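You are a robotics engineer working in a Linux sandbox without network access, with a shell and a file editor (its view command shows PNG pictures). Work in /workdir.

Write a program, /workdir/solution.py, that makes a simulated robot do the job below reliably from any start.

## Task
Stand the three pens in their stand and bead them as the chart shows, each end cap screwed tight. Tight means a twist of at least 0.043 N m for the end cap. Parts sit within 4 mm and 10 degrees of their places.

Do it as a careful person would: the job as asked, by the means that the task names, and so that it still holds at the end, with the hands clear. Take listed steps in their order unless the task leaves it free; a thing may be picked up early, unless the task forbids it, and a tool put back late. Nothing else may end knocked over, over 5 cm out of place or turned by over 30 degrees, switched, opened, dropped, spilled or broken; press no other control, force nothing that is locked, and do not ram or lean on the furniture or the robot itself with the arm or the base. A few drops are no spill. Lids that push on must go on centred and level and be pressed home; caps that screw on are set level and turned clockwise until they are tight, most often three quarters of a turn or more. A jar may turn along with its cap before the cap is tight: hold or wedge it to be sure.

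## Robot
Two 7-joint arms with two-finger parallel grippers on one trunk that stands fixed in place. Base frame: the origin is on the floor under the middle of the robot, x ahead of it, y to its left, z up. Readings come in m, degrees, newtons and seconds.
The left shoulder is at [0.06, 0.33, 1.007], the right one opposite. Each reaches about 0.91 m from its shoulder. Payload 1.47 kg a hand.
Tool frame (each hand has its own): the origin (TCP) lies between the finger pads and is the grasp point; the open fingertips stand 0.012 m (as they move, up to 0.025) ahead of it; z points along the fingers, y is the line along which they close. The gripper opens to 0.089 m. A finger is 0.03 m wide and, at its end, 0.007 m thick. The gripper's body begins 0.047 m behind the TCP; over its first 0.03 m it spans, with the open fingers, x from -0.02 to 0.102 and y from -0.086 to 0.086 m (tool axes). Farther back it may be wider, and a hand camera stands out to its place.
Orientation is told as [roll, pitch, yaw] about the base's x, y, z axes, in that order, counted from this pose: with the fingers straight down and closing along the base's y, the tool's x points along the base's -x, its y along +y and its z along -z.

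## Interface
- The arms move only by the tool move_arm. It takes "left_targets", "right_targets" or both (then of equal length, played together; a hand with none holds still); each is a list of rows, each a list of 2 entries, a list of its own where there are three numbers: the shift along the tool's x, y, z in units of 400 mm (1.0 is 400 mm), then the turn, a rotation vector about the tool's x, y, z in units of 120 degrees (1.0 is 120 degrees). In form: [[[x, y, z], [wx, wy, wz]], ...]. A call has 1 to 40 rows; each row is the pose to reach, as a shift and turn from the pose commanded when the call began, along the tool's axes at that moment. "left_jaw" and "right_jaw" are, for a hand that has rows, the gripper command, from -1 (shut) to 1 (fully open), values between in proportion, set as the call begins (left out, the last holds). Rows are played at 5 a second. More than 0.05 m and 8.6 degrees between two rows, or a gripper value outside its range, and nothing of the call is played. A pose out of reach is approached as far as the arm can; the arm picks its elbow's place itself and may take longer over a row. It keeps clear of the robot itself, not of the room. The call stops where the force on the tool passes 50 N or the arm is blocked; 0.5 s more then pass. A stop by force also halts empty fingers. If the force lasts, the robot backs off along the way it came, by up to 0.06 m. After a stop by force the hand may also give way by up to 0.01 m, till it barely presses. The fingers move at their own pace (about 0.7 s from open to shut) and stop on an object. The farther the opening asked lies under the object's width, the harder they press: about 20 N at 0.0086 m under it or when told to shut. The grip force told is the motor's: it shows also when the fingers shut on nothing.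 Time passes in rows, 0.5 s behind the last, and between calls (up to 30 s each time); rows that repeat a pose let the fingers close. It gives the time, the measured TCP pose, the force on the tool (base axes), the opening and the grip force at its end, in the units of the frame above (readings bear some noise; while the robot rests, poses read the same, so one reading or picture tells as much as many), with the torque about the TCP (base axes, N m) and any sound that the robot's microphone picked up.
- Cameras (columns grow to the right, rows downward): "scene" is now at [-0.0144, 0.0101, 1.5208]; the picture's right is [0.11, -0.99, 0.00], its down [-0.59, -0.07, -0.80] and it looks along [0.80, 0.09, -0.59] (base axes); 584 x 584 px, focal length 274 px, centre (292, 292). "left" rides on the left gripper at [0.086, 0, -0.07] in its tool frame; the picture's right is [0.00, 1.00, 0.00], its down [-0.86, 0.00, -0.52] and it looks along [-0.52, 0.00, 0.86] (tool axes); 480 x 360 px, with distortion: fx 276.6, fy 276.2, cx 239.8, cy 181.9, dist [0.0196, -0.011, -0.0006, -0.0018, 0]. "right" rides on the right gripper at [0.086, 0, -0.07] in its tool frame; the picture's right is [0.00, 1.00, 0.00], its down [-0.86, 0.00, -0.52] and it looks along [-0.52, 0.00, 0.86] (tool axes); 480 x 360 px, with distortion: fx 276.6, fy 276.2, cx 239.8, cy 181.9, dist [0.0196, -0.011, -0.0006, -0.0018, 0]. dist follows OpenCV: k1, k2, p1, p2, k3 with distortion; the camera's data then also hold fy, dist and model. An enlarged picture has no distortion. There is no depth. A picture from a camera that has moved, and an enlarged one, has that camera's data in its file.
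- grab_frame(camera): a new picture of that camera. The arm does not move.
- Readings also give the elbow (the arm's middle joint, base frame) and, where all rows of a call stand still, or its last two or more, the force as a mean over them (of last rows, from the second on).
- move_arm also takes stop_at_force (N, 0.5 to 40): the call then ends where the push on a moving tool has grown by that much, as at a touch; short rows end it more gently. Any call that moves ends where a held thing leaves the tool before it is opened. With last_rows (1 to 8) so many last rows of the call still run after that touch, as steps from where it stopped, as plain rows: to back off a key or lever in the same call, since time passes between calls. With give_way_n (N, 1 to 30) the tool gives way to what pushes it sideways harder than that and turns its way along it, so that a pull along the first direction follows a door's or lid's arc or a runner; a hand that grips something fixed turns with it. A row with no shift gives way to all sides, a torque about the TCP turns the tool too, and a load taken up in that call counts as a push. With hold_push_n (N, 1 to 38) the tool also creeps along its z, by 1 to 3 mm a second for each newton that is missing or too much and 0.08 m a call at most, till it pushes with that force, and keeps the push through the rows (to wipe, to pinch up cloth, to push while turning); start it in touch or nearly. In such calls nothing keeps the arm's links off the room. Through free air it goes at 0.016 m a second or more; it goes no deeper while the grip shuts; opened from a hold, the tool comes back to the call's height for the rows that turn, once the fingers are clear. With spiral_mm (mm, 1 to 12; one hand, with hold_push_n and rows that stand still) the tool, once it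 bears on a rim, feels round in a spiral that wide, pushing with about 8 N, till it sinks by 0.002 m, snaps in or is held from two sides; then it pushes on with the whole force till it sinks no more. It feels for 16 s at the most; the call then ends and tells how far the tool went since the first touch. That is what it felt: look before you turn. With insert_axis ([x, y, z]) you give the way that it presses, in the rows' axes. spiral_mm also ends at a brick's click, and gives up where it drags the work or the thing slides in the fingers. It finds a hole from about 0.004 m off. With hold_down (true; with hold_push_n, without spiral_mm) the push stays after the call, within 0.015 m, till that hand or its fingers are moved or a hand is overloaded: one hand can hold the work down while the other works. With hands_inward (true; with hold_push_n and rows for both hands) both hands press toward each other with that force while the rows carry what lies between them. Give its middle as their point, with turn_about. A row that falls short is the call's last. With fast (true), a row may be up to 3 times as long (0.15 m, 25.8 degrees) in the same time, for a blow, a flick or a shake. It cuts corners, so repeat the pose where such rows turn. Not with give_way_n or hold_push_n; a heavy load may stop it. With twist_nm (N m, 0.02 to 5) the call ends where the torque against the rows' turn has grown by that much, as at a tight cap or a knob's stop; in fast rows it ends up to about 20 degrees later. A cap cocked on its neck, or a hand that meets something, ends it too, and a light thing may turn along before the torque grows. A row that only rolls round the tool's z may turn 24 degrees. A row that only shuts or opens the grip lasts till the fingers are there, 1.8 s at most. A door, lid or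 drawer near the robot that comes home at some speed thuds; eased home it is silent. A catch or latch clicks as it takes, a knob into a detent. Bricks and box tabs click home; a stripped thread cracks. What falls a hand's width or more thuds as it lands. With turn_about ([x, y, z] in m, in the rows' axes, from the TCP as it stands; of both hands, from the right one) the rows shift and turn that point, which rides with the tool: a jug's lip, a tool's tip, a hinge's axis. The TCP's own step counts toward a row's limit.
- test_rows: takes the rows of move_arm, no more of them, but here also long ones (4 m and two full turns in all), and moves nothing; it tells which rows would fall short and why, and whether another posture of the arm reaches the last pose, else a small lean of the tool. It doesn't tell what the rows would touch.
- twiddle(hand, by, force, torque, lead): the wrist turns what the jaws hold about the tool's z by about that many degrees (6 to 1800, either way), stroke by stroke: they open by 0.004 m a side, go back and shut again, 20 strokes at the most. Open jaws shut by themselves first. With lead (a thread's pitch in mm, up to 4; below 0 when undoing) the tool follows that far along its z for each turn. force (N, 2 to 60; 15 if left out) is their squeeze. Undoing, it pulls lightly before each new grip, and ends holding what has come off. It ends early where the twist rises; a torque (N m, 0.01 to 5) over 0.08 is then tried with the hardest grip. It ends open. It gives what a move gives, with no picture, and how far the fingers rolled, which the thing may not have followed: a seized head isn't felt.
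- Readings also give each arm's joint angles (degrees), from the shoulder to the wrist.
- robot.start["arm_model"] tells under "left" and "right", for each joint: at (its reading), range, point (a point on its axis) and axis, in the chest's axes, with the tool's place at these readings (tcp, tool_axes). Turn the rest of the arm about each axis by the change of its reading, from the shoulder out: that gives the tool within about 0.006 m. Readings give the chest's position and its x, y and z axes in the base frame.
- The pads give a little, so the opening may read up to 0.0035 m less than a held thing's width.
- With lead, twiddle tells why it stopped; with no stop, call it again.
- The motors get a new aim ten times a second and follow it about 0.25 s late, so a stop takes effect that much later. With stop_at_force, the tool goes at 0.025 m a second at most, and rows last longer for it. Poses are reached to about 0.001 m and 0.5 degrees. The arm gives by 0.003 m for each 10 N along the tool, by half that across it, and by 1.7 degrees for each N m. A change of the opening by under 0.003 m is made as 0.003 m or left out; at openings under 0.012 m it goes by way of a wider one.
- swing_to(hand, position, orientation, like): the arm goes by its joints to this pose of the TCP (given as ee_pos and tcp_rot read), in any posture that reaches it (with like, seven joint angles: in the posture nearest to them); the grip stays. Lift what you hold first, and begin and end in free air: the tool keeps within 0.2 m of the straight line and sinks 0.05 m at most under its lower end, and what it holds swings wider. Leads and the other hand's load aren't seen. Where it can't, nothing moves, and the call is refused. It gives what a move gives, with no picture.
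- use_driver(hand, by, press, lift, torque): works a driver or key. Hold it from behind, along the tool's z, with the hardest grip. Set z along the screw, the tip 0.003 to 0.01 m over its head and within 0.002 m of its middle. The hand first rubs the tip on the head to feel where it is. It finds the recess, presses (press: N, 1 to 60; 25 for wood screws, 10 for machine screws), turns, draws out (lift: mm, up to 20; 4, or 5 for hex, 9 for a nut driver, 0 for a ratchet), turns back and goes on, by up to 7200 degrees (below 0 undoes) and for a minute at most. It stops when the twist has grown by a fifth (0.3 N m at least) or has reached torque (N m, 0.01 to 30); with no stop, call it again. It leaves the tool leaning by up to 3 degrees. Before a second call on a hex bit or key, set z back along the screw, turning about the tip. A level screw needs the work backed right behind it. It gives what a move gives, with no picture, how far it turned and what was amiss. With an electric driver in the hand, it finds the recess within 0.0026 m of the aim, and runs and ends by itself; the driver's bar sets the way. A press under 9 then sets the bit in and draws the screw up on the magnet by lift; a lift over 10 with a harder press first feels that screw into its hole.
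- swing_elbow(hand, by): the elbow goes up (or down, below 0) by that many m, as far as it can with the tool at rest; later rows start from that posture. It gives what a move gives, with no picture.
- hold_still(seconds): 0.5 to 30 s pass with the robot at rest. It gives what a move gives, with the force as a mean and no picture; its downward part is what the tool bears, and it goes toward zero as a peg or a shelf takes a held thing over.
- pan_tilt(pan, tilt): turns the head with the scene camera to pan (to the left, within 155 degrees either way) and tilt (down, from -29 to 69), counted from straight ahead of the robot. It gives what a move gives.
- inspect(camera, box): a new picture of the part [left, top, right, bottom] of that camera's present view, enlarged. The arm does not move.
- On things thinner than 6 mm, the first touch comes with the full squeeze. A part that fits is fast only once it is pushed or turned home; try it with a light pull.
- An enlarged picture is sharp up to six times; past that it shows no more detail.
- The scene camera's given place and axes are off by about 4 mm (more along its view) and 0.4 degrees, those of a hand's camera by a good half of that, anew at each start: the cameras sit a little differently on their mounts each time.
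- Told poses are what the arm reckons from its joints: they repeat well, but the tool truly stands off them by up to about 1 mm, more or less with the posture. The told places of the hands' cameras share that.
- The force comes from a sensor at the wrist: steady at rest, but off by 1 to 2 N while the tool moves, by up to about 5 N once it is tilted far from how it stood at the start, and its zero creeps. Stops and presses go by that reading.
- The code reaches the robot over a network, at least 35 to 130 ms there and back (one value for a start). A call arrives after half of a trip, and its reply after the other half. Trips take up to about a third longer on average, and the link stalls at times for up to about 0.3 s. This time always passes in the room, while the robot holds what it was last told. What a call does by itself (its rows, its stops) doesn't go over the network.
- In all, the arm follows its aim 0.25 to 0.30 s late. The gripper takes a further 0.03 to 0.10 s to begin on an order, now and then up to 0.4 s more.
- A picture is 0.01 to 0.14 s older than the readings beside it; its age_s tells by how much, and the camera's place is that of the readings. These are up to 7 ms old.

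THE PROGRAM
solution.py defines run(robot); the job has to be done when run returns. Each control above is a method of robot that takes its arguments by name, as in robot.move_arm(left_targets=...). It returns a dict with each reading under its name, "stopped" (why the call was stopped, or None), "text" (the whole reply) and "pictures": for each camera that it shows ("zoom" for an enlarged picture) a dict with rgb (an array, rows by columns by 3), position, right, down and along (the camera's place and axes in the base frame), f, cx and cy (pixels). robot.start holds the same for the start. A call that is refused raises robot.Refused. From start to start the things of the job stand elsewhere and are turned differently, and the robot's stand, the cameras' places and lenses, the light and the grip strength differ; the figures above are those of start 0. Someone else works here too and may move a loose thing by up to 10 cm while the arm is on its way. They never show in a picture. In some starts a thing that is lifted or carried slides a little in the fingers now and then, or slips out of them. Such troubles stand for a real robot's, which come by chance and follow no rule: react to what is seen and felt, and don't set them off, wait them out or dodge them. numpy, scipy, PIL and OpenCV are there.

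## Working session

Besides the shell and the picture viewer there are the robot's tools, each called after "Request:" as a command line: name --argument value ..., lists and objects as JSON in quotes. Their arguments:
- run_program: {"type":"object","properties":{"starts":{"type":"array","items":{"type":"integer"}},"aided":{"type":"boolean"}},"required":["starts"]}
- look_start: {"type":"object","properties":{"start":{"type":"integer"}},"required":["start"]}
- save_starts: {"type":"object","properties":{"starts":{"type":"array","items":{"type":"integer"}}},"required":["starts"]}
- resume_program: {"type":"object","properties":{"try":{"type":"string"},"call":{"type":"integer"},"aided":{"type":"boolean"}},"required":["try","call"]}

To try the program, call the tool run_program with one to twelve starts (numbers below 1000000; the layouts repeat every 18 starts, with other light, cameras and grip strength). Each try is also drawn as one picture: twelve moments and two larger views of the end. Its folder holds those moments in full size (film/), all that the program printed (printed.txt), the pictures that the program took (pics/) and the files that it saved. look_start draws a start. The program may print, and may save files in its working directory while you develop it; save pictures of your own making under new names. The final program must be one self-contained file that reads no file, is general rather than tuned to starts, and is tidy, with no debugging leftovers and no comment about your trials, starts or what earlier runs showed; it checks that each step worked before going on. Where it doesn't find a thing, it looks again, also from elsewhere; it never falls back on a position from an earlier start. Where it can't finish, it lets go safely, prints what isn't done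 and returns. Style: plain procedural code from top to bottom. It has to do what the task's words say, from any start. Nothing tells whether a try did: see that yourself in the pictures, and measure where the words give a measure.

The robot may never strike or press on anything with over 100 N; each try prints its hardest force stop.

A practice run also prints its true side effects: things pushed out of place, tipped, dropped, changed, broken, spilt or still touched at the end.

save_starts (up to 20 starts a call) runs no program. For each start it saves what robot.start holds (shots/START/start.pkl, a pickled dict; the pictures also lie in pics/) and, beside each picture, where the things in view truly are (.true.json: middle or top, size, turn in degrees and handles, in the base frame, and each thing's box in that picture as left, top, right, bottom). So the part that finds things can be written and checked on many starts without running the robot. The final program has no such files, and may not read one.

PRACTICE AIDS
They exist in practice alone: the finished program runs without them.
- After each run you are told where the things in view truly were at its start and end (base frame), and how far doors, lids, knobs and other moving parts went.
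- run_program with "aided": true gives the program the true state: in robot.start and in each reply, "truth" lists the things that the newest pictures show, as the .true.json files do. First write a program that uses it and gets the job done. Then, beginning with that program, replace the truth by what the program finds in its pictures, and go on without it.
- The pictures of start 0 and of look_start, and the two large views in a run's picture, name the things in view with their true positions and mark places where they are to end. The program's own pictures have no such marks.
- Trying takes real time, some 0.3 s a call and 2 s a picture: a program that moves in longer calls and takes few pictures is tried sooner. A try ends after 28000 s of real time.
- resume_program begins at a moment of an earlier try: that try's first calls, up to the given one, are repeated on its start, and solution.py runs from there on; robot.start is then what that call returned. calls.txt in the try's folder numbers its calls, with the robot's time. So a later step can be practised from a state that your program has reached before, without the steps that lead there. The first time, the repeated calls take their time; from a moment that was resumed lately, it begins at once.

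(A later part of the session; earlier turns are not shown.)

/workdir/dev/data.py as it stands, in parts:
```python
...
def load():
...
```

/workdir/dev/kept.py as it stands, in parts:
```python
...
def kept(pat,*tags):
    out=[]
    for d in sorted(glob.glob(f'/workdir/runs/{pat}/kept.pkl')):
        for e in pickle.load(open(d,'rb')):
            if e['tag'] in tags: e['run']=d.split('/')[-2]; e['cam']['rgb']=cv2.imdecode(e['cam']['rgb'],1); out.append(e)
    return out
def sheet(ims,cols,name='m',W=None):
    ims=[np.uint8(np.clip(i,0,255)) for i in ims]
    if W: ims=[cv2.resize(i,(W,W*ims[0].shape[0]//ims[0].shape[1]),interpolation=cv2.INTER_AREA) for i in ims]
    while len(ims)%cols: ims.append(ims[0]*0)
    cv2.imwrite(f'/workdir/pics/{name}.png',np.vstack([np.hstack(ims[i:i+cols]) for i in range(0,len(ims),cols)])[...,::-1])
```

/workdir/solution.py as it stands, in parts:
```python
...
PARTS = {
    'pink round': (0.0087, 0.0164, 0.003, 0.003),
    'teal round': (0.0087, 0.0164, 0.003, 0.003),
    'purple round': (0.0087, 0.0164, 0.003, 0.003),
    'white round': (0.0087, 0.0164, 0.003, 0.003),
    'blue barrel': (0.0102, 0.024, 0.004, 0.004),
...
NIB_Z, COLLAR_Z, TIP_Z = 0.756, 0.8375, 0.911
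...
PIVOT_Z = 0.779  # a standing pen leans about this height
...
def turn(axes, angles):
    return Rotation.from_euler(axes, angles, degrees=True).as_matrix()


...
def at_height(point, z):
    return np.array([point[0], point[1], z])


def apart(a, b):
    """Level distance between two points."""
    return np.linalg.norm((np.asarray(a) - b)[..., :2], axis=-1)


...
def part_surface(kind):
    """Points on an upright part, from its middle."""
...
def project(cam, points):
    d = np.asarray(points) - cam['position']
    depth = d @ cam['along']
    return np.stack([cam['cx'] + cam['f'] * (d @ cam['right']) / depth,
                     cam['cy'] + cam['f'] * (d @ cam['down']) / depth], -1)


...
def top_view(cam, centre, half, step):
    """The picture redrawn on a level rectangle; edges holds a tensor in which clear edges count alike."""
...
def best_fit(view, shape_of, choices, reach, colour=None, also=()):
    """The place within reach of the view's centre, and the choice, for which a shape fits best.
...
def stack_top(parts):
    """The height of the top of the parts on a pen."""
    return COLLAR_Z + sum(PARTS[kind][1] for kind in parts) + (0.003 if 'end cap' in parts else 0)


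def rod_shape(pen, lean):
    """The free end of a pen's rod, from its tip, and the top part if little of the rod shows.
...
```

```bash
cd /workdir; sed -n 420,520p src/p3.py; cat src/dbg.py; cat dev/kept.py dev/tr.sh; cat dev/t_cap3.py
```

```text
        log('drag', f'{fault(job, job.stand):.4f}', pen.colour, hand, shift.round(3))
        axes = hold_pen(job, hand, pen)
        move(job, hand, [(job.aim[hand][0] + 1.1 * shift, axes)], stop_at_force=15)
        job.stand = dragged(job.stand, pen, shift)
        let_go(job, hand)
        visit_stand(job, hand)


# ---------------------------------------------------------------- the job

def begin(robot):
    job = SimpleNamespace(robot=robot, reading=robot.start, aim={}, mount={}, held={}, stand=None, home=None,
                          shift={camera: np.zeros(3) for camera in HANDS + ('scene',)},
                          gain={camera: np.ones(3) for camera in HANDS + ('scene',)},
                          shifts={hand: [] for hand in HANDS})
    job.pens = [SimpleNamespace(colour=colour, index=index, standing=False, parts=[], tight=False)
                for index, colour in enumerate(CHART)]
    for hand in HANDS:
        point, axes = job.aim[hand] = pose(job, hand)
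        cam = as_camera(robot.start['pictures'][hand])
        job.mount[hand] = {**cam, **{key: axes.T @ cam[key] for key in ('right', 'down', 'along')},
                           'position': axes.T @ (cam['position'] - point)}
    return job


def take_stock(job):
    for hand in HANDS:
        swing(job, hand, PARK[hand])
    job.reading = job.robot.pan_tilt(pan=0, tilt=46)
    job.scene_cam = as_camera(job.robot.grab_frame(camera='scene')['pictures']['scene'])
    spot_mat(job)
    balance(job, 'scene')
    spot_stand(job)
    for hand in HANDS[::-1]:
        visit_stand(job, hand, LOOK_OPENING)
    measured = job.stand
    park(job, hand)
    spot_stand(job)
    job.shift['scene'] = measured.centre - job.stand.centre
    log('shifts', *[(s * 1000).round(1) for s in job.shift.values()])
    for pen in job.pens:
        spot_pen(job, pen)
    yaw = job.pens[0].yaw
    job.rack = SimpleNamespace(centre=np.mean([pen.centre for pen in job.pens], 0) - 0.034 * heading(yaw), yaw=yaw)
    survey(job)
    job.home = job.stand


def clear_hands(job):
    """Puts back what the hands carry, lets go of all else and parks them."""
    for hand in sorted(HANDS, key=lambda hand: -job.aim[hand][0][2]):
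        if hand in job.held and width(job, hand) > 0.005:
            put_down(job, hand, job.held[hand].point, job.held[hand].axes)
        elif job.aim[hand][0][2] < TIP_Z + 0.02:
            let_go(job, hand)
        job.held.pop(hand, None)
        park(job, hand)


def next_pen(job):
    """Of the lying pens whose holes are within reach, the one for the farthest hole."""
    def rank(pen):
        hand = min(HANDS, key=lambda hand: apart(pen.centre, SHOULDER[hand]))
        point = hole(job.stand, pen, HOLD_Z)
        distance = apart(point, SHOULDER[hand])
        return distance if best_axes(job, hand, point, PEN_TILT, PEN_OPENING)[0] > 0.003 else -distance
    return max((pen for pen in job.pens if not pen.standing), key=rank)


def work(job):
    """Does whatever is left of the job."""
    while not all(pen.standing for pen in job.pens):
        shift_stand(job, out_of_reach)
        stand_pen(job, next_pen(job))
    for pen in job.pens:
        shift_stand(job, out_of_reach)
        for kind in CHART[pen.colour][len(pen.parts):]:
            thread(job, pen, kind)
        if not pen.tight:
            cap_pen(job, pen)
    shift_stand(job, out_of_place)
    clear_hands(job)


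def main(job):
    for attempt in range(4):
        try:
            if attempt:
                clear_hands(job)
            if job.home is None:
                take_stock(job)
            elif attempt:
                survey(job)
                for pen in job.pens:
                    if not pen.standing:
                        spot_pen(job, pen)
            return work(job)
        except (Trouble, job.robot.Refused) as trouble:
            print(f"{job.reading['clock']:.0f} s:", trouble)
            log('TROUBLE', trouble)


import pickle, copy, traceback
RESUME = TEST = None
DBG = SimpleNamespace(job=None, kept=[], truth=None, lines=[])
def log(*a):
    def f(x):
        if isinstance(x, SimpleNamespace) and hasattr(x, 'score'):
            return f"[{getattr(x,'kind','')} {(x.centre[:2]*1000).round(1)} y{x.yaw:.1f} t{getattr(x,'tilt',0)} s{x.score:.2f} c{x.share:.2f}]"
        return str(x)[:70] if isinstance(x, str) else str(x)
    DBG.lines.append(f"{DBG.job.reading['clock']:.0f} #{DBG.n} " + ' '.join(f(x) for x in a))
def keep(tag, view, **k):
    cam = view.cam if isinstance(view, SimpleNamespace) else view
    cam = dict(cam); cam['rgb'] = cv2.imencode('.jpg', np.uint8(cam['rgb']), [1, 97])[1]
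    DBG.kept.append(dict(tag=tag, cam=cam, centre=getattr(view, 'centre', None), truth=DBG.truth, n=DBG.n, pose=pose(DBG.job, k['hand']) if 'hand' in k else None, **copy.deepcopy(k)))
class Spy:
    def __init__(s, r): s.r = r; s.start = r.start; s.Refused = r.Refused; DBG.n = 0
    def __getattr__(s, name):
        def call(**k):
            if name in ('move_arm', 'swing_to') and 'job' in vars(DBG) and DBG.job:
                small = lambda c: {**c, 'rgb': np.zeros(c['rgb'].shape[:2] + (0,))}
                st = {a: b for a, b in vars(DBG.job).items() if a not in ('robot', 'reading')}
                st['mount'] = {h: small(c) for h, c in st['mount'].items()}
                if 'scene_cam' in st: st['scene_cam'] = small(st['scene_cam'])
                DBG.states[DBG.n] = pickle.dumps(st)
            r = getattr(s.r, name)(**k); DBG.n += 1
            if 'pictures' in r and r['pictures']: DBG.truth = r.get('truth')
            if r.get('stopped') and 'as was asked' not in r['stopped'] and 'amount asked' not in r['stopped']: DBG.lines.append(f"   #{DBG.n} stopped: {r['stopped'][:150]}")
            for h in HANDS:
                if h + '_targets' in k or k.get('hand') == h:
                    if h == 'right' and DBG.n > 6: DBG.elbow = min(DBG.elbow, r['right_elbow'][1])
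                    DBG.moves.append(f"#{DBG.n} {r['clock']:.0f} {name[:5]} {h} {np.round(r[h+'_ee_pos'],3)} q{np.round(r[h+'_joint angles']).astype(int)} e{np.round(r[h+'_elbow'],2)} F{r[h+'_contact_force']} w{r[h+'_grip_width']}")
            if 'sound' in r['text'].lower() or 'heard' in r['text'].lower(): DBG.lines.append(f"   #{DBG.n} sound: " + str({a: b for a, b in r.items() if 'sound' in a or 'heard' in a})[:150])
            return r
        return call
def run(robot):
    DBG.states = {}; DBG.elbow = 0; DBG.moves = []
    if RESUME:
        DBG.job = job = SimpleNamespace(robot=Spy(robot), reading=robot.start, **pickle.loads(RESUME[1])); DBG.n = RESUME[0]
        if 'left_ee_pos' not in job.reading: job.reading = job.robot.hold_still(seconds=0.5)
    else:
        DBG.job = job = begin(Spy(robot))
    try:
        (TEST or main)(job)
    except Exception:
        print(''.join(traceback.format_exc().splitlines(True)[-1:]), [f.lineno for f in traceback.extract_tb(__import__('sys').exc_info()[2])]); print('\n'.join(DBG.lines[-3:]))
    print("done", DBG.elbow, [(len(p.parts), p.tight) for p in job.pens])
    open('log.txt', 'w').write('\n'.join(DBG.lines) + '\n')
    open('moves.txt', 'w').write('\n'.join(DBG.moves) + '\n')
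    pickle.dump(DBG.kept, open('kept.pkl', 'wb')); pickle.dump(DBG.states, open('states.pkl', 'wb'))
import pickle,cv2,numpy as np,sys,glob
sys.path.insert(0,'/workdir')
def kept(pat,*tags):
    out=[]
    for d in sorted(glob.glob(f'/workdir/runs/{pat}/kept.pkl')):
        for e in pickle.load(open(d,'rb')):
            if e['tag'] in tags: e['run']=d.split('/')[-2]; e['cam']['rgb']=cv2.imdecode(e['cam']['rgb'],1); out.append(e)
    return out
def sheet(ims,cols,name='m',W=None):
    ims=[np.uint8(np.clip(i,0,255)) for i in ims]
    if W: ims=[cv2.resize(i,(W,W*ims[0].shape[0]//ims[0].shape[1]),interpolation=cv2.INTER_AREA) for i in ims]
    while len(ims)%cols: ims.append(ims[0]*0)
    cv2.imwrite(f'/workdir/pics/{name}.png',np.vstack([np.hstack(ims[i:i+cols]) for i in range(0,len(ims),cols)])[...,::-1])
# tr.sh rundir k before [moves]: log lines before the k-th trouble
d=/workdir/runs/$1; l=$(grep -n TROUBLE $d/log.txt | sed -n $2p | cut -d: -f1); sed -n "$((l>$3?l-$3:1)),${l}p" $d/log.txt | cut -c1-${W:-170}
if [ -n "$4" ]; then n=$(sed -n ${l}p $d/log.txt | sed 's/[^#]*#\([0-9]*\) .*/\1/'); awk -v n=$n '{k=substr($1,2)+0} k<=n' $d/moves.txt | tail -$4 | cut -c1-130; fi
exec(open('t_cap2.py').read().split('import json')[0])
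T={'36':[(.625,-.015)],'39':[(.632,.073)],'40':[(.662,.076)]}
sel={('36',239),('36',243),('37',320),('37',324),('37',585),('38',245),('38',422),('38',642),('39',279),('39',562),('39',832),('40',233),('40',294),('40',596),('40',237),('40',241)}
ims=[]
for k in kept('030_*','examine'):
    if (k['run'][-2:],k['n']) not in sel: continue
    cam=dict(k['cam']); cam['rgb']=np.float32(cam['rgb']); out=[]
    for i,(hp,c) in enumerate(((0,.05),(4,.03),(2.5,.02),(2.5,.01),(2,.006))):
        v=tv(cam,k['centre'],0.034,0.00025,hp,c); f=fit_part(v,'end cap',0.018)
        out.append(f"{(f.centre[:2]*1000).round(1)} t{f.tilt} {f.score:.2f}")
        px=project(cam,f.centre+part_surface(f.kind)@turn('yz',[f.tilt,f.yaw]).T)
        if i==0:
            c0=px.mean(0); M=np.array([[2.5,0,100-2.5*c0[0]],[0,2.5,100-2.5*c0[1]]])
            im=cv2.warpAffine(np.uint8(np.clip(cam['rgb']*1.3,0,255)),M,(200,200),flags=cv2.INTER_CUBIC)
        if i in (0,3): cv2.polylines(im,[cv2.convexHull(np.int32((px-c0)*2.5+100))],True,(255,0,0) if i==0 else (0,255,0),1)
    ims.append(im); print(k['run'][-2:],' | '.join(out))
sheet(ims,8)
```

```bash
cd /workdir; ls runs | tail -12; cat runs/030_*38/log.txt | cut -c1-150 | head -90; cat dev/t_cap2.py; cat shots/4/pics/*scene*.true.json | python3 -c "
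import json,sys
d=json.load(sys.stdin)
print(type(d), d.keys() if isinstance(d,dict) else len(d))
for t in (d['things'] if isinstance(d,dict) and 'things' in d else d)[:40]: print(t)" | cut -c1-220 | head -40
```

```text
025_start40
025_start45
026_start40
027_start40
028_start40
029_start40
030_start36
030_start37
030_start38
030_start39
030_start40
030_start45
15 #13 stand right [ [797.3 -16.7] y90.5 t0 s0.67 c1.00]
25 #20 stand left [ [799.3 -16.7] y90.0 t0 s0.66 c1.00]
30 #24 shifts [ 0.1 -1.7 -1.2] [0.3 0.5 1. ] [17.3  5.3  0. ]
30 #25 spot pink [ [756. 260.] y270.0 t0 s0.47 c0.57]
30 #26 spot teal [ [800. 258.] y270.0 t0 s0.50 c0.56]
30 #27 spot purple [ [710. 258.] y270.0 t0 s0.41 c0.50]
30 #34 parts gold spacer [ 739. -192.] 0.74; gold spacer [ 801. -182.] 0.74; gold spacer [ 707. -164.] 0.69; gold spacer [ 667. -125.] 0.65; purple ro
42 #37 pen purple [ [708.  258.5] y270.0 t0 s0.60 c0.72]
49 #40 pick purple pen 0.0108 None [-0.2 -0.2 -0.3]
61 #46 stand left [ [798.3 -16.7] y90.0 t0 s0.58 c1.00]
69 #50 insert 0.005 -0.0002 [-0.4, -2.0, -0.1]
82 #59 pen teal [ [795.  258.5] y270.0 t0 s0.58 c0.70]
89 #62 pick teal pen 0.0108 None [-0.  -0.1 -0.2]
100 #68 stand left [ [798.3 -16.7] y90.0 t0 s0.54 c1.00]
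109 #72 insert 0.005 0.0001 [0.4, -1.3, -0.2]
120 #81 pen pink [ [751. 259.] y270.0 t0 s0.56 c0.61]
127 #84 pick pink pen 0.0108 None [-0.2 -0.1  0.1]
137 #90 stand left [ [799. -16.] y90.0 t0 s0.55 c1.00]
145 #94 insert 0.005 0.0002 [0.0, -1.8, -0.1]
159 #105 examine right pink round [pink round [ 757.9 -327.3] y0.0 t0 s0.63 c0.88] [-4.5 -4. ]
159 #105 bore 0.41 (0, 0)
159 #105 grasp 0.0035 0 [ 6.5  0.  -5. ]
163 #108 pick pink round 0.0172 None [-0.4  0.1 -0.3]
171 #113 stand right [ [798.3 -15.3] y90.5 t0 s0.62 c1.00]
175 #117 tip pink 0 [2.6 2. ] 0.63
175 #118 held 0.59 [ 0.1 -0.7]
181 #120 lower pink round 0.0380 0.0383 [ 0.2 -0.5] False [-1.6, -2.0, 2.5]
185 #124 top pink round [ [797.4  51.2] y0.0 t0 s0.55 c0.85]
194 #131 examine right gold spacer [gold spacer [ 735.1 -194.3] y0.0 t0 s0.61 c0.30] [-3.8 -2.3]
194 #131 grasp 0.0034 9 [ 3.5  0.  -2.8]
199 #134 pick gold spacer 0.0136 None [-0.2  0.2  0.6]
207 #139 stand right [ [798.3 -15.3] y90.5 t0 s0.63 c1.00]
211 #143 tip pink 1 [-0.2  3. ] 0.60
211 #144 held 0.63 [-0.8  0.1]
217 #146 lower gold spacer 0.0387 0.0391 [0.1 0.5] False [-1.8, -2.0, 2.7]
221 #150 top gold spacer [ [798.3  51.2] y0.0 t0 s0.65 c0.42]
229 #156 examine right white cube [white round [ 655.6 -173.8] y0.0 t0 s0.72 c0.97] [-2.8 -2.5]
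229 #156 bore 0.32 (0, 0)
237 #160 examine right white cube [white cube [ 621.1 -332.4] y0.0 t0 s0.77 c0.97] [-5.2 -4. ]
237 #160 bore 0.31 (0, 0)
237 #160 grasp 0.0035 0 [ 5.9  0.  -4.6]
241 #163 pick white cube 0.0148 None [ 0.6 -0.3 -0. ]
248 #168 stand right [ [798.3 -15.3] y90.5 t0 s0.62 c1.00]
252 #172 tip pink 2 [1.4 3.8] 0.59
252 #173 held 0.48 [-1.2 -1.9]
257 #175 lower white cube 0.0395 0.0002 [-0.3 -0.1] True [-1.8, -2.1, 3.5]
260 #179 tip pink 2 [0.4 4.2] 0.56
260 #180 held 0.47 [-1.3  0.3]
266 #182 lower white cube 0.0395 0.0401 [0.2 0.3] False [-1.7, -2.3, 2.7]
270 #186 top white cube [ [798.   53.3] y30.0 t0 s0.62 c0.93]
278 #192 examine right gold spacer [gold spacer [ 798.2 -185.2] y0.0 t0 s0.64 c0.32] [-2.5 -2.8]
278 #192 grasp 0.0035 -1 [ 3.5  0.  -2.8]
282 #195 pick gold spacer 0.0136 None [-0.   0.1  0.2]
289 #201 stand right [ [798.3 -15.3] y90.5 t0 s0.59 c1.00]
294 #205 tip pink 3 [0.  4.6] 0.55
294 #206 held 0.63 [-1.2 -0.7]
299 #208 lower gold spacer 0.0311 0.0307 [-0.3 -0.2] False [-1.8, -2.2, 2.6]
303 #212 top gold spacer [ [797.7  53.6] y0.0 t0 s0.65 c0.48]
313 #220 rim [-2.8  0.   0. ]
313 #221 examine left pink round [pink round [548.6 148.4] y40.0 t90 s0.68 c0.82] [-6.2  1. ]
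313 #221 bore 0.39 (0, 40)
313 #221 grasp 0.0030 20 [ 8.3  0.  -2.7]
318 #224 pick pink round 0.0172 None [ 0.1 -0.   0.4]
325 #229 stand left [ [799.7 -16. ] y90.0 t0 s0.63 c1.00]
329 #233 tip pink 4 [-1.8  4.8] 0.48
329 #234 held 0.62 [0.1 0.5]
334 #236 lower pink round 0.0221 0.0221 [-0.3  0.4] False [0.2, -0.5, -1.0]
338 #240 top pink round [ [797.   53.2] y0.0 t0 s0.63 c0.76]
343 #245 examine left end cap [end cap [623.6  81.2] y0.0 t0 s0.45 c1.00] [-3.2  0.3]
343 #245 grasp 0.0035 4 [ 4.5  0.  -5.4]
348 #248 pick end cap 0.0128 None [-0.  -0.3  0.2]
358 #255 stand right [ [798.4 -15.3] y90.5 t0 s0.58 c1.00]
367 #259 hold right 0.0050 0.0108 27 None
367 #259 cap left -60.80177090407962 6.698229095920382
375 #265 tip pink 5 [2.6 1.4] 0.64
375 #266 held 0.69 [0.3 0.9]
380 #268 lower end cap 0.0064 0.0037 [-0.1 -0.6] False [-0.9, -0.8, 3.4]
419 #286 screwed 257 [17, 57, 67, 68, 26, 22] 27.6
424 #290 top end cap [ [799.6  51.2] y0.0 t0 s0.47 c0.96]
442 #300 examine right gold spacer [gold spacer [ 703.  -166.2] y0.0 t0 s0.62 c0.30] [-3.8 -2.3]
442 #300 grasp 0.0035 -4 [ 3.5  0.  -2.8]
446 #303 pick gold spacer 0.0136 None [ 0.4 -0.5  0.2]
453 #308 stand right [ [798.4 -14.6] y91.0 t0 s0.56 c1.00]
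458 #312 tip teal 0 [-1.4 -0.6] 0.66
458 #313 held 0.66 [-1.3 -0.8]
465 #315 lower gold spacer 0.0435 0.0435 [-0.7 -0. ] False [-1.9, -1.9, 2.4]
468 #319 top gold spacer [ [796.3 -15.5] y0.0 t0 s0.60 c0.44]
479 #325 examine left teal round [teal round [589.9 319.1] y0.0 t0 s0.71 c0.88] [-4.8  3. ]
479 #325 bore 0.28 (0, 0)
479 #325 grasp 0.0035 1 [ 6.5  0.  -5. ]
from kept import *
import solution as S
from solution import *
def tv(cam, centre, half, step, hp, c):
    v=top_view(cam,centre,half,step)
    L=np.log(v.rgb+15); B=cv2.GaussianBlur(L,(0,0),1.2)
    if hp: B=B-cv2.GaussianBlur(L,(0,0),hp)
    dx,dy=np.gradient(B,axis=(0,1))
    t=np.stack([(dx*dx).sum(2),(dx*dy).sum(2),(dy*dy).sum(2)]); s=np.sqrt(t[0]+t[2])
    v.edges=t*v.seen/(s*(s+c)+1e-9); return v
import json
def caps(run):
    return [t for f in glob.glob(f"/workdir/shots/{int(run.split('start')[1])%18}/pics/*.true.json") for t in json.load(open(f))['things'] if 'cap' in t['name']]
ks=[k for k in kept('030_*','examine')]
res={}
for k in ks:
    cam=dict(k['cam']); cam['rgb']=np.float32(cam['rgb'])
    tr=[t for t in (k['truth'] or [])+caps(k['run']) if ('bead' in t['name'] or 'cap' in t['name']) and apart(t['centre'],k['centre'])<0.018 and t['centre'][2]<0.78]
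    if family(k['kind']) is not None and 1: continue
    if tr and 'cap' not in tr[0]['name']: continue
    for hp,c in ((0,.05),(4,.03),(2.5,.02),(2.5,.01)):
        v=tv(cam,k['centre'],0.034,0.00025,hp,c)
        f=max([fit_part(v,kind,0.018) for kind in PARTS if family(kind)==family(k['kind'])],key=lambda f:f.score)
        px=project(cam,f.centre+0.7*part_surface(f.kind)*np.random.rand(1512,1)**.5); b=np.log(sample(cam['rgb'].max(2),px[None])+15)
        name=tr[0]['name'].replace(' bead','') if tr else 'none'
        err=apart(onto_level(cam,f.centre,tr[0]['centre'][2]),np.array(tr[0]['centre']))*1000 if tr else 0
        if not tr and b.std()>.12 and hp==0: print('?',k['run'],k['n'],f.kind,f.centre.round(3),round(f.score,2),round(b.std(),2))
        res.setdefault((name,hp,c),[]).append((f.score,err,b.std(),f.kind==name,f.tilt>0))
for key in sorted(res):
    a=np.array(res[key]); print(key,len(a),'score',np.percentile(a[:,0],[0,50,100]).round(2),'err',np.percentile(a[:,1],[50,100]).round(1),'std',np.percentile(a[:,2],[0,50,100]).round(2),'ok',a[:,3].mean().round(2),'lying',a[:,4].mean().round(2))
<class 'dict'> dict_keys(['time_s', 'things'])
{'name': 'pen stand', 'centre': [0.807, 0.021, 0.771], 'size': [0.21, 0.08, 0.042], 'yaw': -90.0, 'tilt': 0, 'foot_top_z': [0.75, 0.792], 'box': [279, 303, 335, 328]}
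{'name': 'pink pen', 'centre': [0.761, 0.302, 0.771], 'size': [0.011, 0.011, 0.155], 'yaw': 0.0, 'tilt': 90, 'foot_top_z': [0.766, 0.777]}
{'name': 'pink round bead', 'centre': [0.726, -0.237, 0.758], 'size': [0.018, 0.017, 0.016], 'yaw': -168.0, 'tilt': 0, 'foot_top_z': [0.75, 0.766]}
{'name': 'gold spacer bead', 'centre': [0.566, 0.401, 0.747], 'size': [0.014, 0.013, 0.009], 'yaw': -89.0, 'tilt': 90, 'foot_top_z': [0.738, 0.755]}
{'name': 'white cube bead', 'centre': [0.631, -0.294, 0.757], 'size': [0.015, 0.015, 0.015], 'yaw': -90.0, 'tilt': 0, 'foot_top_z': [0.75, 0.765], 'box': [395, 357, 401, 363]}
{'name': 'gold spacer bead', 'centre': [0.631, -0.084, 0.754], 'size': [0.014, 0.013, 0.009], 'yaw': -60.0, 'tilt': 0, 'foot_top_z': [0.75, 0.759]}
{'name': 'pink round bead', 'centre': [0.546, 0.16, 0.748], 'size': [0.018, 0.017, 0.016], 'yaw': -62.0, 'tilt': 0, 'foot_top_z': [0.74, 0.756]}
{'name': 'teal pen', 'centre': [0.805, 0.302, 0.771], 'size': [0.011, 0.011, 0.155], 'yaw': 0.0, 'tilt': 90, 'foot_top_z': [0.766, 0.777]}
{'name': 'gold spacer bead', 'centre': [0.711, -0.122, 0.754], 'size': [0.014, 0.013, 0.009], 'yaw': -40.0, 'tilt': 0, 'foot_top_z': [0.75, 0.759]}
{'name': 'yellow cube bead', 'centre': [0.683, -0.294, 0.757], 'size': [0.015, 0.015, 0.015], 'yaw': -90.0, 'tilt': 0, 'foot_top_z': [0.75, 0.765]}
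{'name': 'white round bead', 'centre': [0.816, -0.164, 0.758], 'size': [0.018, 0.017, 0.016], 'yaw': 22.0, 'tilt': 0, 'foot_top_z': [0.75, 0.766]}
{'name': 'gold spacer bead', 'centre': [0.633, -0.132, 0.754], 'size': [0.014, 0.013, 0.009], 'yaw': 127.0, 'tilt': 0, 'foot_top_z': [0.75, 0.759]}
{'name': 'purple pen', 'centre': [0.717, 0.301, 0.771], 'size': [0.011, 0.011, 0.155], 'yaw': 0.0, 'tilt': 90, 'foot_top_z': [0.766, 0.777]}
{'name': 'purple round bead', 'centre': [0.683, -0.244, 0.758], 'size': [0.018, 0.017, 0.016], 'yaw': -90.0, 'tilt': 0, 'foot_top_z': [0.75, 0.766]}
{'name': 'blue barrel bead', 'centre': [0.631, -0.244, 0.762], 'size': [0.021, 0.02, 0.024], 'yaw': -90.0, 'tilt': 0, 'foot_top_z': [0.75, 0.774], 'box': [380, 354, 386, 362]}
{'name': 'white round bead', 'centre': [0.612, 0.178, 0.758], 'size': [0.018, 0.017, 0.016], 'yaw': 168.0, 'tilt': 0, 'foot_top_z': [0.75, 0.766]}
```

```bash
cd /workdir; for s in 38 40; do grep ' parts ' runs/030_*$s/log.txt | head -1; done; sed -n 1,200p runs/030_*40/log.txt | grep -n -i -B8 -A3 TROUBLE | cut -c1-160 | tail -60; grep -c . runs/030_*40/log.txt; tail -12 runs/030_*40/log.txt | cut -c1-170
```

```text
30 #34 parts gold spacer [ 739. -192.] 0.74; gold spacer [ 801. -182.] 0.74; gold spacer [ 707. -164.] 0.69; gold spacer [ 667. -125.] 0.65; purple round [ 679. -279.] 0.58; teal round [595. 316.] 0.57; end cap [627.  81.] 0.55; pink round [ 762. -323.] 0.54; end cap [707.  -7.] 0.53; gold spacer [582. 366.] 0.53; blue barrel [ 628. -279.] 0.52; gold spacer [ 673. -329.] 0.52; pink round [555. 147.] 0.47; end cap [656. -95.] 0.46; white round [652. 146.] 0.46; white cube [ 658. -171.] 0.43; white cube [ 626. -328.] 0.43; white cube [835.  99.] 0.29; white cube [837. 354.] 0.26;
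26 #34 parts gold spacer [ 765. -160.] 0.70; white round [618. 177.] 0.68; gold spacer [ 715. -120.] 0.68; gold spacer [ 638. -130.] 0.66; gold spacer [636. -83.] 0.62; white round [ 820. -161.] 0.56; teal round [628. 400.] 0.56; yellow cube [ 685. -289.] 0.55; blue barrel [ 636. -241.] 0.53; white round [ 637. -291.] 0.52; gold spacer [574. 400.] 0.50; purple round [ 687. -241.] 0.50; pink round [ 730. -233.] 0.50; end cap [666.  76.] 0.48; end cap [666.  22.] 0.48; end cap [668. -58.] 0.45; pink round [549. 158.] 0.43; white cube [ 849. -348.] 0.25; white cube [849. -93.] 0.25;
152-869 #602 examine right end cap [end cap [ 787.  -205.6] y240.0 t90 s0.07 c1.00] [-1.  -7.5]
153-879 #608 examine left white cube [end cap [821.7 292.6] y270.0 t90 s0.21 c0.59] [-7.  16.5]
154-890 #614 examine right white cube [end cap [ 831.5 -220.7] y270.0 t90 s0.08 c1.00] [-1.2 17.2]
155-902 #620 rim [-1.4  7.   0. ]
156-902 #621 examine left white cube [end cap [864.5 404. ] y270.0 t90 s0.39 c0.73] [7.  3.7]
157-912 #627 rim [ 0.7 -7.   0. ]
158-912 #628 examine right white cube [white cube [ 859.6 -356.4] y0.0 t0 s0.38 c1.00] [ 3.8 -0.7]
159-919 #632 examine right white cube [white round [ 774.8 -468.4] y0.0 t90 s0.07 c0.35] [-7.2 12.5]
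160:919 #632 TROUBLE no end cap could be taken
161-927 #644 parts white round [ 820. -161.] 0.57; purple round [ 686. -240.] 0.56; blue barrel [ 636. -241.] 0.54; gold spacer [575. 401.] 0.50; end cap [666. 
162-934 #647 examine left end cap [end cap [660.   19.3] y0.0 t0 s0.45 c1.00] [-6.  -2.5]
163-940 #651 examine left end cap [end cap [659.5  75.4] y0.0 t0 s0.42 c1.00] [-6.5 -0.8]
--
174-989 #685 parts purple round [ 686. -240.] 0.56; blue barrel [ 636. -241.] 0.54; gold spacer [575. 401.] 0.50; white round [ 815. -164.] 0.57; white cube [85
175-998 #691 examine left end cap [end cap [659.8  74.7] y0.0 t0 s0.42 c1.00] [-4.2 -4.5]
176-1004 #695 examine left end cap [end cap [799.6 232.4] y260.0 t90 s0.07 c1.00] [ -9.2 -10.8]
177-1009 #699 rim [-6.3 -0.7  0. ]
178-1009 #700 examine left white cube [white cube [863.  403.3] y0.0 t0 s0.39 c0.76] [5.5 2.5]
179-1020 #706 rim [ 0. -7.  0.]
180-1020 #707 examine right white cube [white cube [ 859.6 -356.5] y0.0 t0 s0.39 c1.00] [ 3.8 -0.5]
181-1027 #711 examine right white cube [white round [ 857.7 -230.7] y80.0 t90 s0.10 c1.00] [17.8 -0.5]
182:1027 #711 TROUBLE no end cap could be taken
183-1035 #723 parts white round [ 820. -161.] 0.57; purple round [ 686. -240.] 0.56; blue barrel [ 636. -241.] 0.54; gold spacer [574. 400.] 0.50; end cap [666.
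184-1044 #726 examine left end cap [end cap [659.8  19. ] y0.0 t0 s0.43 c1.00] [-6.2 -2.7]
185-1050 #730 examine left end cap [end cap [660.   74.7] y0.0 t0 s0.43 c1.00] [-6.  -1.5]
249
1502 #1001 examine right white round [white round [ 814.9 -163.8] y0.0 t0 s0.75 c0.99] [-5. -3.]
1502 #1001 bore 0.25 (0, 0)
1502 #1001 grasp 0.0035 -2 [ 6.5  0.  -5. ]
1507 #1004 pick white round 0.0175 None [-0.3 -0.   1.4]
1515 #1010 stand right [ [808.   19.7] y90.0 t0 s0.60 c1.00]
1519 #1014 tip purple 2 [3.4 4.6] 0.53
1519 #1015 held 0.58 [-0.  -0.5]
1524 #1017 lower white round 0.0311 0.0310 [-0.3 -0.3] False [2.4, 1.3, 3.0]
1528 #1021 top white round [ [811.9 -42.6] y0.0 t0 s0.70 c1.00]
1536 #1027 rim [-7.  -1.4  0. ]
1536 #1028 examine left gold spacer [gold spacer [567.2 401.5] y0.0 t90 s0.65 c0.97] [-7.5  1.2]
1536 #1028 TROUBLE the left hand has no room to take the gold spacer
```

```bash
cd /workdir; python3 - <<'E'
import json,glob
for s in range(18):
    T={}
    for f in glob.glob(f'shots/{s}/pics/*.true.json'):
        for t in json.load(open(f))['things']: T[(t['name'],tuple(t['centre']))]=t
    st=[t for t in T.values() if 'stand' in t['name']][0]
    odd=[f"{t['name'][:-5]} {t['centre']} t{t['tilt']} y{t['yaw']}" for t in T.values() if 'bead' in t['name'] and (t['tilt']>5 or t['foot_top_z'][0]<0.748)]
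    print(s,len(T),st['centre'][:2],st['yaw'],odd)
E
```

```text
0 16 [0.798, 0.082] -90.0 []
1 16 [0.775, -0.083] 94.0 []
2 16 [0.798, -0.018] -90.0 ['pink round [0.549, 0.148, 0.748] t0 y101.0']
3 16 [0.799, 0.028] -90.0 ['gold spacer [0.543, 0.383, 0.744] t0 y-163.0', 'pink round [0.544, 0.269, 0.748] t0 y-19.0']
4 16 [0.807, 0.021] -90.0 ['gold spacer [0.566, 0.401, 0.747] t90 y-89.0', 'pink round [0.546, 0.16, 0.748] t0 y-62.0']
5 16 [0.798, 0.032] -90.0 []
6 16 [0.798, -0.068] -90.0 ['teal round [0.537, 0.139, 0.748] t0 y18.0']
7 16 [0.798, -0.068] -90.0 []
8 16 [0.798, -0.018] -90.0 ['pink round [0.553, 0.356, 0.748] t0 y143.0']
9 16 [0.803, -0.124] 173.0 ['pink round [0.576, 0.363, 0.748] t90 y72.0']
10 16 [0.771, 0.027] 94.0 ['pink round [0.624, 0.441, 0.748] t67 y-15.0']
11 16 [0.808, -0.021] -91.0 ['pink round [0.545, 0.308, 0.748] t0 y178.0', 'teal round [0.555, 0.361, 0.748] t180 y-68.0']
12 16 [0.79, 0.002] 43.0 ['gold spacer [0.565, 0.429, 0.744] t0 y13.0', 'pink round [0.641, 0.442, 0.748] t0 y-80.0']
13 16 [0.798, 0.032] -90.0 ['gold spacer [0.638, 0.451, 0.744] t0 y-62.0', 'pink round [0.54, 0.232, 0.748] t0 y12.0']
14 16 [0.798, -0.018] -90.0 ['gold spacer [0.535, 0.32, 0.744] t0 y167.0']
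15 16 [0.798, -0.018] -90.0 ['pink round [0.543, 0.168, 0.749] t137 y-62.0']
16 16 [0.798, 0.032] -90.0 ['teal round [0.541, 0.294, 0.748] t0 y71.0']
17 16 [0.798, 0.032] -90.0 ['gold spacer [0.528, 0.322, 0.744] t0 y158.0', 'pink round [0.533, 0.365, 0.748] t0 y5.0']
```

```bash
cd /workdir/dev; cat > t_a.py <<'E'
from kept import *
from solution import *
ks=[k for k in kept('030_*40','examine','rim') if k['n']>=1027]
ims=[]
for k in ks:
    print(k['tag'],k['n'],k['centre'],k.get('mat'),k.get('shift'))
    ims.append(k['cam']['rgb'])
    for t in k['truth'] or []:
        if 'mat' in t['name'] or 'spacer' in t['name']: print(t)
sheet(ims,2,W=640)
E
python3 t_a.py
```

```text
rim 1027 [0.57470047 0.40021439 0.75      ] namespace(score=np.float32(0.6313036), centre=array([0.728, 0.028, 0.75 ]), yaw=np.float64(90.0), share=np.float64(1.0)) [-0.007  -0.0014  0.    ]
{'name': 'gold spacer bead', 'centre': [0.566, 0.401, 0.747], 'size': [0.014, 0.013, 0.009], 'yaw': -89.0, 'tilt': 90, 'foot_top_z': [0.738, 0.755]}
{'name': 'gold spacer bead', 'centre': [0.805, 0.021, 0.899], 'size': [0.014, 0.013, 0.009], 'yaw': -49.0, 'tilt': 2, 'foot_top_z': [0.895, 0.904]}
{'name': 'gold spacer bead', 'centre': [0.805, 0.083, 0.883], 'size': [0.014, 0.013, 0.009], 'yaw': -28.0, 'tilt': 2, 'foot_top_z': [0.878, 0.888]}
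{'name': 'gold spacer bead', 'centre': [0.807, 0.021, 0.842], 'size': [0.014, 0.013, 0.009], 'yaw': 132.0, 'tilt': 2, 'foot_top_z': [0.838, 0.847]}
examine 1028 [0.57470047 0.40021439 0.7545    ] None None
{'name': 'gold spacer bead', 'centre': [0.566, 0.401, 0.747], 'size': [0.014, 0.013, 0.009], 'yaw': -89.0, 'tilt': 90, 'foot_top_z': [0.738, 0.755]}
{'name': 'gold spacer bead', 'centre': [0.805, 0.021, 0.899], 'size': [0.014, 0.013, 0.009], 'yaw': -49.0, 'tilt': 2, 'foot_top_z': [0.895, 0.904]}
{'name': 'gold spacer bead', 'centre': [0.805, 0.083, 0.883], 'size': [0.014, 0.013, 0.009], 'yaw': -28.0, 'tilt': 2, 'foot_top_z': [0.878, 0.888]}
{'name': 'gold spacer bead', 'centre': [0.807, 0.021, 0.842], 'size': [0.014, 0.013, 0.009], 'yaw': 132.0, 'tilt': 2, 'foot_top_z': [0.838, 0.847]}
```

View /workdir/pics/m.png

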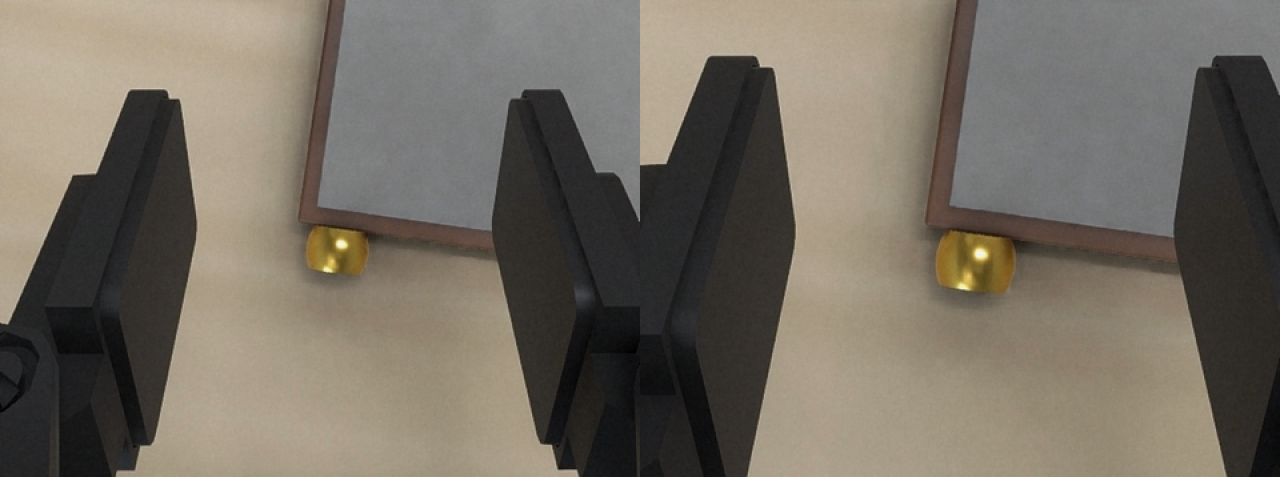

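```bash
cd /workdir; ls runs/030_start39/ runs/030_start39/film | head -40; ls runs/030_start39/pics | head -12; ls runs/030_start39/pics | grep scene
```

```text
runs/030_start39/:
calls.txt
film
film.png
kept.pkl
log.txt
moves.txt
pics
printed.txt
solution.py
states.pkl

runs/030_start39/film:
00_0s.png
01_43s.png
02_88s.png
03_151s.png
04_234s.png
05_359s.png
06_496s.png
07_681s.png
08_841s.png
09_1037s.png
10_1211s.png
11_1425s.png
000_left.json
000_left.png
000_right.json
000_right.png
000_scene.json
000_scene.png
005_scene.json
005_scene.png
006_zoom.json
006_zoom.png
007_zoom.json
007_zoom.png
000_scene.json
000_scene.png
005_scene.json
005_scene.png
```

View /workdir/runs/030_start39/pics/005_scene.png

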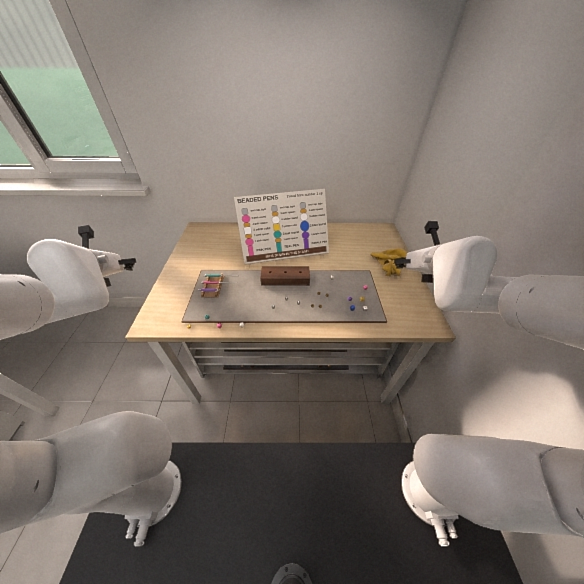

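View /workdir/runs/030_start39/film/11_1425s.png

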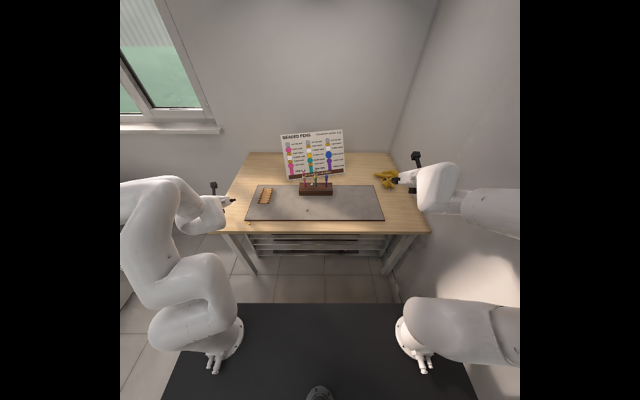

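```bash
cd /workdir/dev; cat > t_tip.py <<'E'
from kept import *
from solution import *
import sys
ks=kept('030_*','tip')
pairs=[(ks[i],ks[i+1]) for i in range(0,len(ks),2)]
def old(cams,pen,plumb):
    tip=plumb; lean=np.zeros(3)
    for step, reach, spread in ((0.0004, 0.015, 0.003), (0.0002, 0.003, 0.001)):
        first, second = (top_view(cam, tip, 0.024 + reach, step) for cam in cams)
        leans = [lean + spread * np.array([x, y, 0]) for x in (-1, 0, 1) for y in (-1, 0, 1)]
        found = best_fit(first, lambda lean: rod_shape(pen, lean), leans, reach, also=[second])
        tip, lean = found.centre, found.yaw
    return tip,found.score
def new(cams,pen,plumb):
    kind=pen.parts[-1]
    middle=at_height(plumb,stack_top(pen.parts)-PARTS[kind][1]/2)
    first,*also=(top_view(cam,middle,0.03,0.0004) for cam in cams)
    s=part_surface(kind)
    top=best_fit(first,lambda yaw:[s@turn('z',yaw).T],range(0,90,5 if 'cube' in kind else 90),0.012,kind,also)
    lean=(top.centre-middle)*(TIP_Z-PIVOT_Z)/(middle[2]-PIVOT_Z)
    tip=guess=plumb+lean
    for step, reach, spread in ((0.0004, 0.005, 0.002), (0.0002, 0.002, 0.001)):
        first, second = (top_view(cam, tip, 0.024 + reach, step) for cam in cams)
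        leans = [lean + spread * np.array([x, y, 0]) for x in (-1, 0, 1) for y in (-1, 0, 1)]
        found = best_fit(first, lambda lean: rod_shape(pen, lean), leans, reach, also=[second])
        tip, lean = found.centre, found.yaw
    return tip,found.score,guess,top.score
ims=[]
for a,b in pairs:
    pen=a['pen']; plumb=a['plumb']
    if not pen.parts: continue
    cams=[{**k['cam'],'rgb':np.float32(k['cam']['rgb'])} for k in (a,b)]
    t0,s0=old(cams,pen,plumb); t1,s1,g,ts=new(cams,pen,plumb)
    d=apart(t0,t1)*1000
    print(a['run'][-2:],a['n'],pen.colour,len(pen.parts),((t0-plumb)[:2]*1000).round(1),f'{s0:.2f} d{d:.1f} {s1:.2f} guess{apart(g,t1)*1000:.1f} top{ts:.2f}')
    if d>0.8 or len(ims)<4:
        for cam in cams:
            im=np.uint8(cam['rgb']).copy()
            for p,c in ((t0,(255,0,0)),(t1,(0,255,0)),(g,(0,0,255))): cv2.circle(im,tuple(np.int32(project(cam,p))),4,c,1)
            ims.append(im)
sheet(ims[:16],4,W=400)
E
time python3 t_tip.py | awk '{printf "%s%s", $0, (NR%2?"  ||  ":"\n")}'
```

```text
36 150 pink 1 [-2.6  0.8] 0.59 d0.4 0.60 guess1.7 top0.59  ||  36 175 pink 2 [-1.  -0.2] 0.54 d0.1 0.56 guess1.2 top0.69
36 200 pink 3 [-2.  1.] 0.60 d0.1 0.60 guess1.1 top0.60  ||  36 227 pink 4 [-1.4  0.6] 0.44 d1.2 0.43 guess0.2 top0.66
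36 263 pink 5 [-1.  -0.8] 0.64 d0.2 0.63 guess0.7 top0.71  ||  37 143 pink 1 [ 0.4 -5.4] 0.46 d1.4 0.50 guess2.1 top0.59
37 168 pink 2 [ 0.2 -4.8] 0.51 d0.2 0.53 guess1.0 top0.71  ||  37 191 pink 3 [ 1.8 -5.6] 0.57 d0.3 0.55 guess0.8 top0.66
37 218 pink 4 [-8.8  2.4] 0.46 d13.9 0.43 guess2.0 top0.63  ||  37 309 pink 4 [ 1.2 -4.8] 0.52 d0.5 0.48 guess0.9 top0.72
37 355 pink 5 [ 4.2 -2.2] 0.65 d0.4 0.65 guess0.3 top0.72  ||  37 439 teal 1 [ 3.2 -2.4] 0.55 d0.3 0.56 guess0.4 top0.68
37 465 teal 2 [0. 0.] 0.52 d0.4 0.55 guess1.9 top0.71  ||  37 472 teal 2 [ 0.4 -0.2] 0.54 d0.2 0.54 guess1.3 top0.70
37 497 teal 3 [ 0.8 -0.2] 0.44 d0.4 0.43 guess1.2 top0.55  ||  37 523 teal 4 [ 1.2 -0.4] 0.52 d0.6 0.49 guess1.4 top0.71
37 605 teal 5 [ 0.4 -0.6] 0.70 d0.4 0.70 guess0.4 top0.83  ||  37 750 purple 1 [ 1.  -1.6] 0.52 d0.0 0.52 guess1.0 top0.62
37 773 purple 2 [-3.6  1.2] 0.48 d0.0 0.48 guess1.9 top0.53  ||  37 796 purple 3 [-3.   1.6] 0.58 d0.2 0.58 guess0.8 top0.77
37 803 purple 3 [-3.2  2.8] 0.47 d0.3 0.54 guess0.9 top0.66  ||  38 143 pink 1 [-0.2  3. ] 0.60 d0.2 0.60 guess1.0 top0.56
38 172 pink 2 [1.4 3.8] 0.58 d0.2 0.58 guess2.0 top0.63  ||  38 179 pink 2 [0.4 4.2] 0.56 d0.3 0.58 guess1.0 top0.62
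38 205 pink 3 [0.  4.6] 0.55 d0.4 0.55 guess0.3 top0.54  ||  38 233 pink 4 [-1.8  4.8] 0.49 d0.8 0.52 guess1.5 top0.60
38 265 pink 5 [2.6 1.4] 0.63 d0.3 0.61 guess0.4 top0.69  ||  38 337 teal 1 [-1.2 -0.2] 0.68 d0.1 0.68 guess1.2 top0.58
38 363 teal 2 [-1.6 -0.2] 0.62 d0.2 0.61 guess2.1 top0.66  ||  38 386 teal 3 [-1.4  1.4] 0.61 d0.4 0.60 guess0.8 top0.58
38 411 teal 4 [-2.   1.8] 0.53 d0.1 0.52 guess0.4 top0.68  ||  38 442 teal 5 [-2.8  0.4] 0.64 d0.5 0.63 guess0.6 top0.74
38 577 purple 1 [-1.4  5. ] 0.57 d0.3 0.59 guess0.6 top0.60  ||  38 602 purple 2 [-3.2  5.2] 0.51 d0.3 0.56 guess0.7 top0.59
38 628 purple 3 [-3.   4.8] 0.46 d0.5 0.50 guess0.4 top0.62  ||  38 662 purple 4 [-5.8  1.8] 0.62 d0.3 0.62 guess0.6 top0.74
39 163 pink 1 [3.4 0.2] 0.50 d0.4 0.56 guess0.6 top0.62  ||  39 170 pink 1 [4.  0.6] 0.49 d0.4 0.56 guess0.8 top0.61
39 208 pink 2 [1.8 1.6] 0.56 d0.4 0.55 guess2.3 top0.65  ||  39 233 pink 3 [3.6 1.8] 0.52 d0.7 0.64 guess0.6 top0.68
39 261 pink 4 [1.4 1.2] 0.47 d0.2 0.47 guess1.2 top0.65  ||  39 268 pink 4 [3.4 1.6] 0.53 d0.3 0.52 guess1.1 top0.68
39 299 pink 5 [3.  1.8] 0.60 d0.1 0.60 guess0.6 top0.69  ||  39 439 teal 1 [-4.4 -4.6] 0.56 d0.0 0.56 guess0.4 top0.67
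39 464 teal 2 [-3.4 -3.2] 0.58 d0.1 0.58 guess0.2 top0.67  ||  39 491 teal 3 [-14.    1.4] 0.43 d11.7 0.54 guess1.3 top0.66
39 523 teal 3 [-2.4 -4.4] 0.50 d0.6 0.56 guess1.2 top0.64  ||  39 548 teal 4 [-4.2 -4.2] 0.57 d0.2 0.60 guess0.2 top0.75
39 586 teal 5 [-5.4 -2.4] 0.69 d0.1 0.68 guess0.3 top0.79  ||  39 734 purple 1 [3.4 1.4] 0.48 d1.2 0.54 guess0.3 top0.60
40 143 pink 1 [4.6 2.8] 0.60 d0.1 0.61 guess1.4 top0.63  ||  40 168 pink 2 [3.6 2.6] 0.51 d0.7 0.56 guess0.4 top0.71
40 193 pink 3 [3.  4.4] 0.62 d0.5 0.61 guess1.0 top0.65  ||  40 221 pink 4 [-0.4  2.4] 0.47 d0.6 0.53 guess0.7 top0.65
40 318 pink 5 [4.  1.6] 0.62 d0.1 0.63 guess0.6 top0.70  ||  40 463 teal 1 [-3.2 -0.4] 0.57 d0.2 0.58 guess0.6 top0.68
40 488 teal 2 [-0.2  0.4] 0.58 d0.4 0.59 guess0.9 top0.70  ||  40 514 teal 3 [-3.2 -0.4] 0.59 d0.1 0.56 guess1.8 top0.66
40 539 teal 4 [-1.   1.2] 0.64 d0.3 0.64 guess0.7 top0.75  ||  40 846 teal 5 [-1.4 -0.4] 0.68 d0.1 0.68 guess0.2 top0.78
40 988 purple 1 [2.2 4.4] 0.45 d2.2 0.55 guess0.9 top0.61  ||  40 1014 purple 2 [3.4 4.6] 0.52 d0.1 0.52 guess0.9 top0.62
45 192 pink 1 [ 1.8 -1.6] 0.62 d0.6 0.56 guess3.4 top0.60  ||  45 230 pink 2 [4. 1.] 0.61 d0.3 0.60 guess1.1 top0.67
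45 256 pink 3 [1.2 4. ] 0.61 d0.7 0.59 guess0.6 top0.61  ||  
real	0m43.846s
user	0m43.489s
sys	0m0.372s
```

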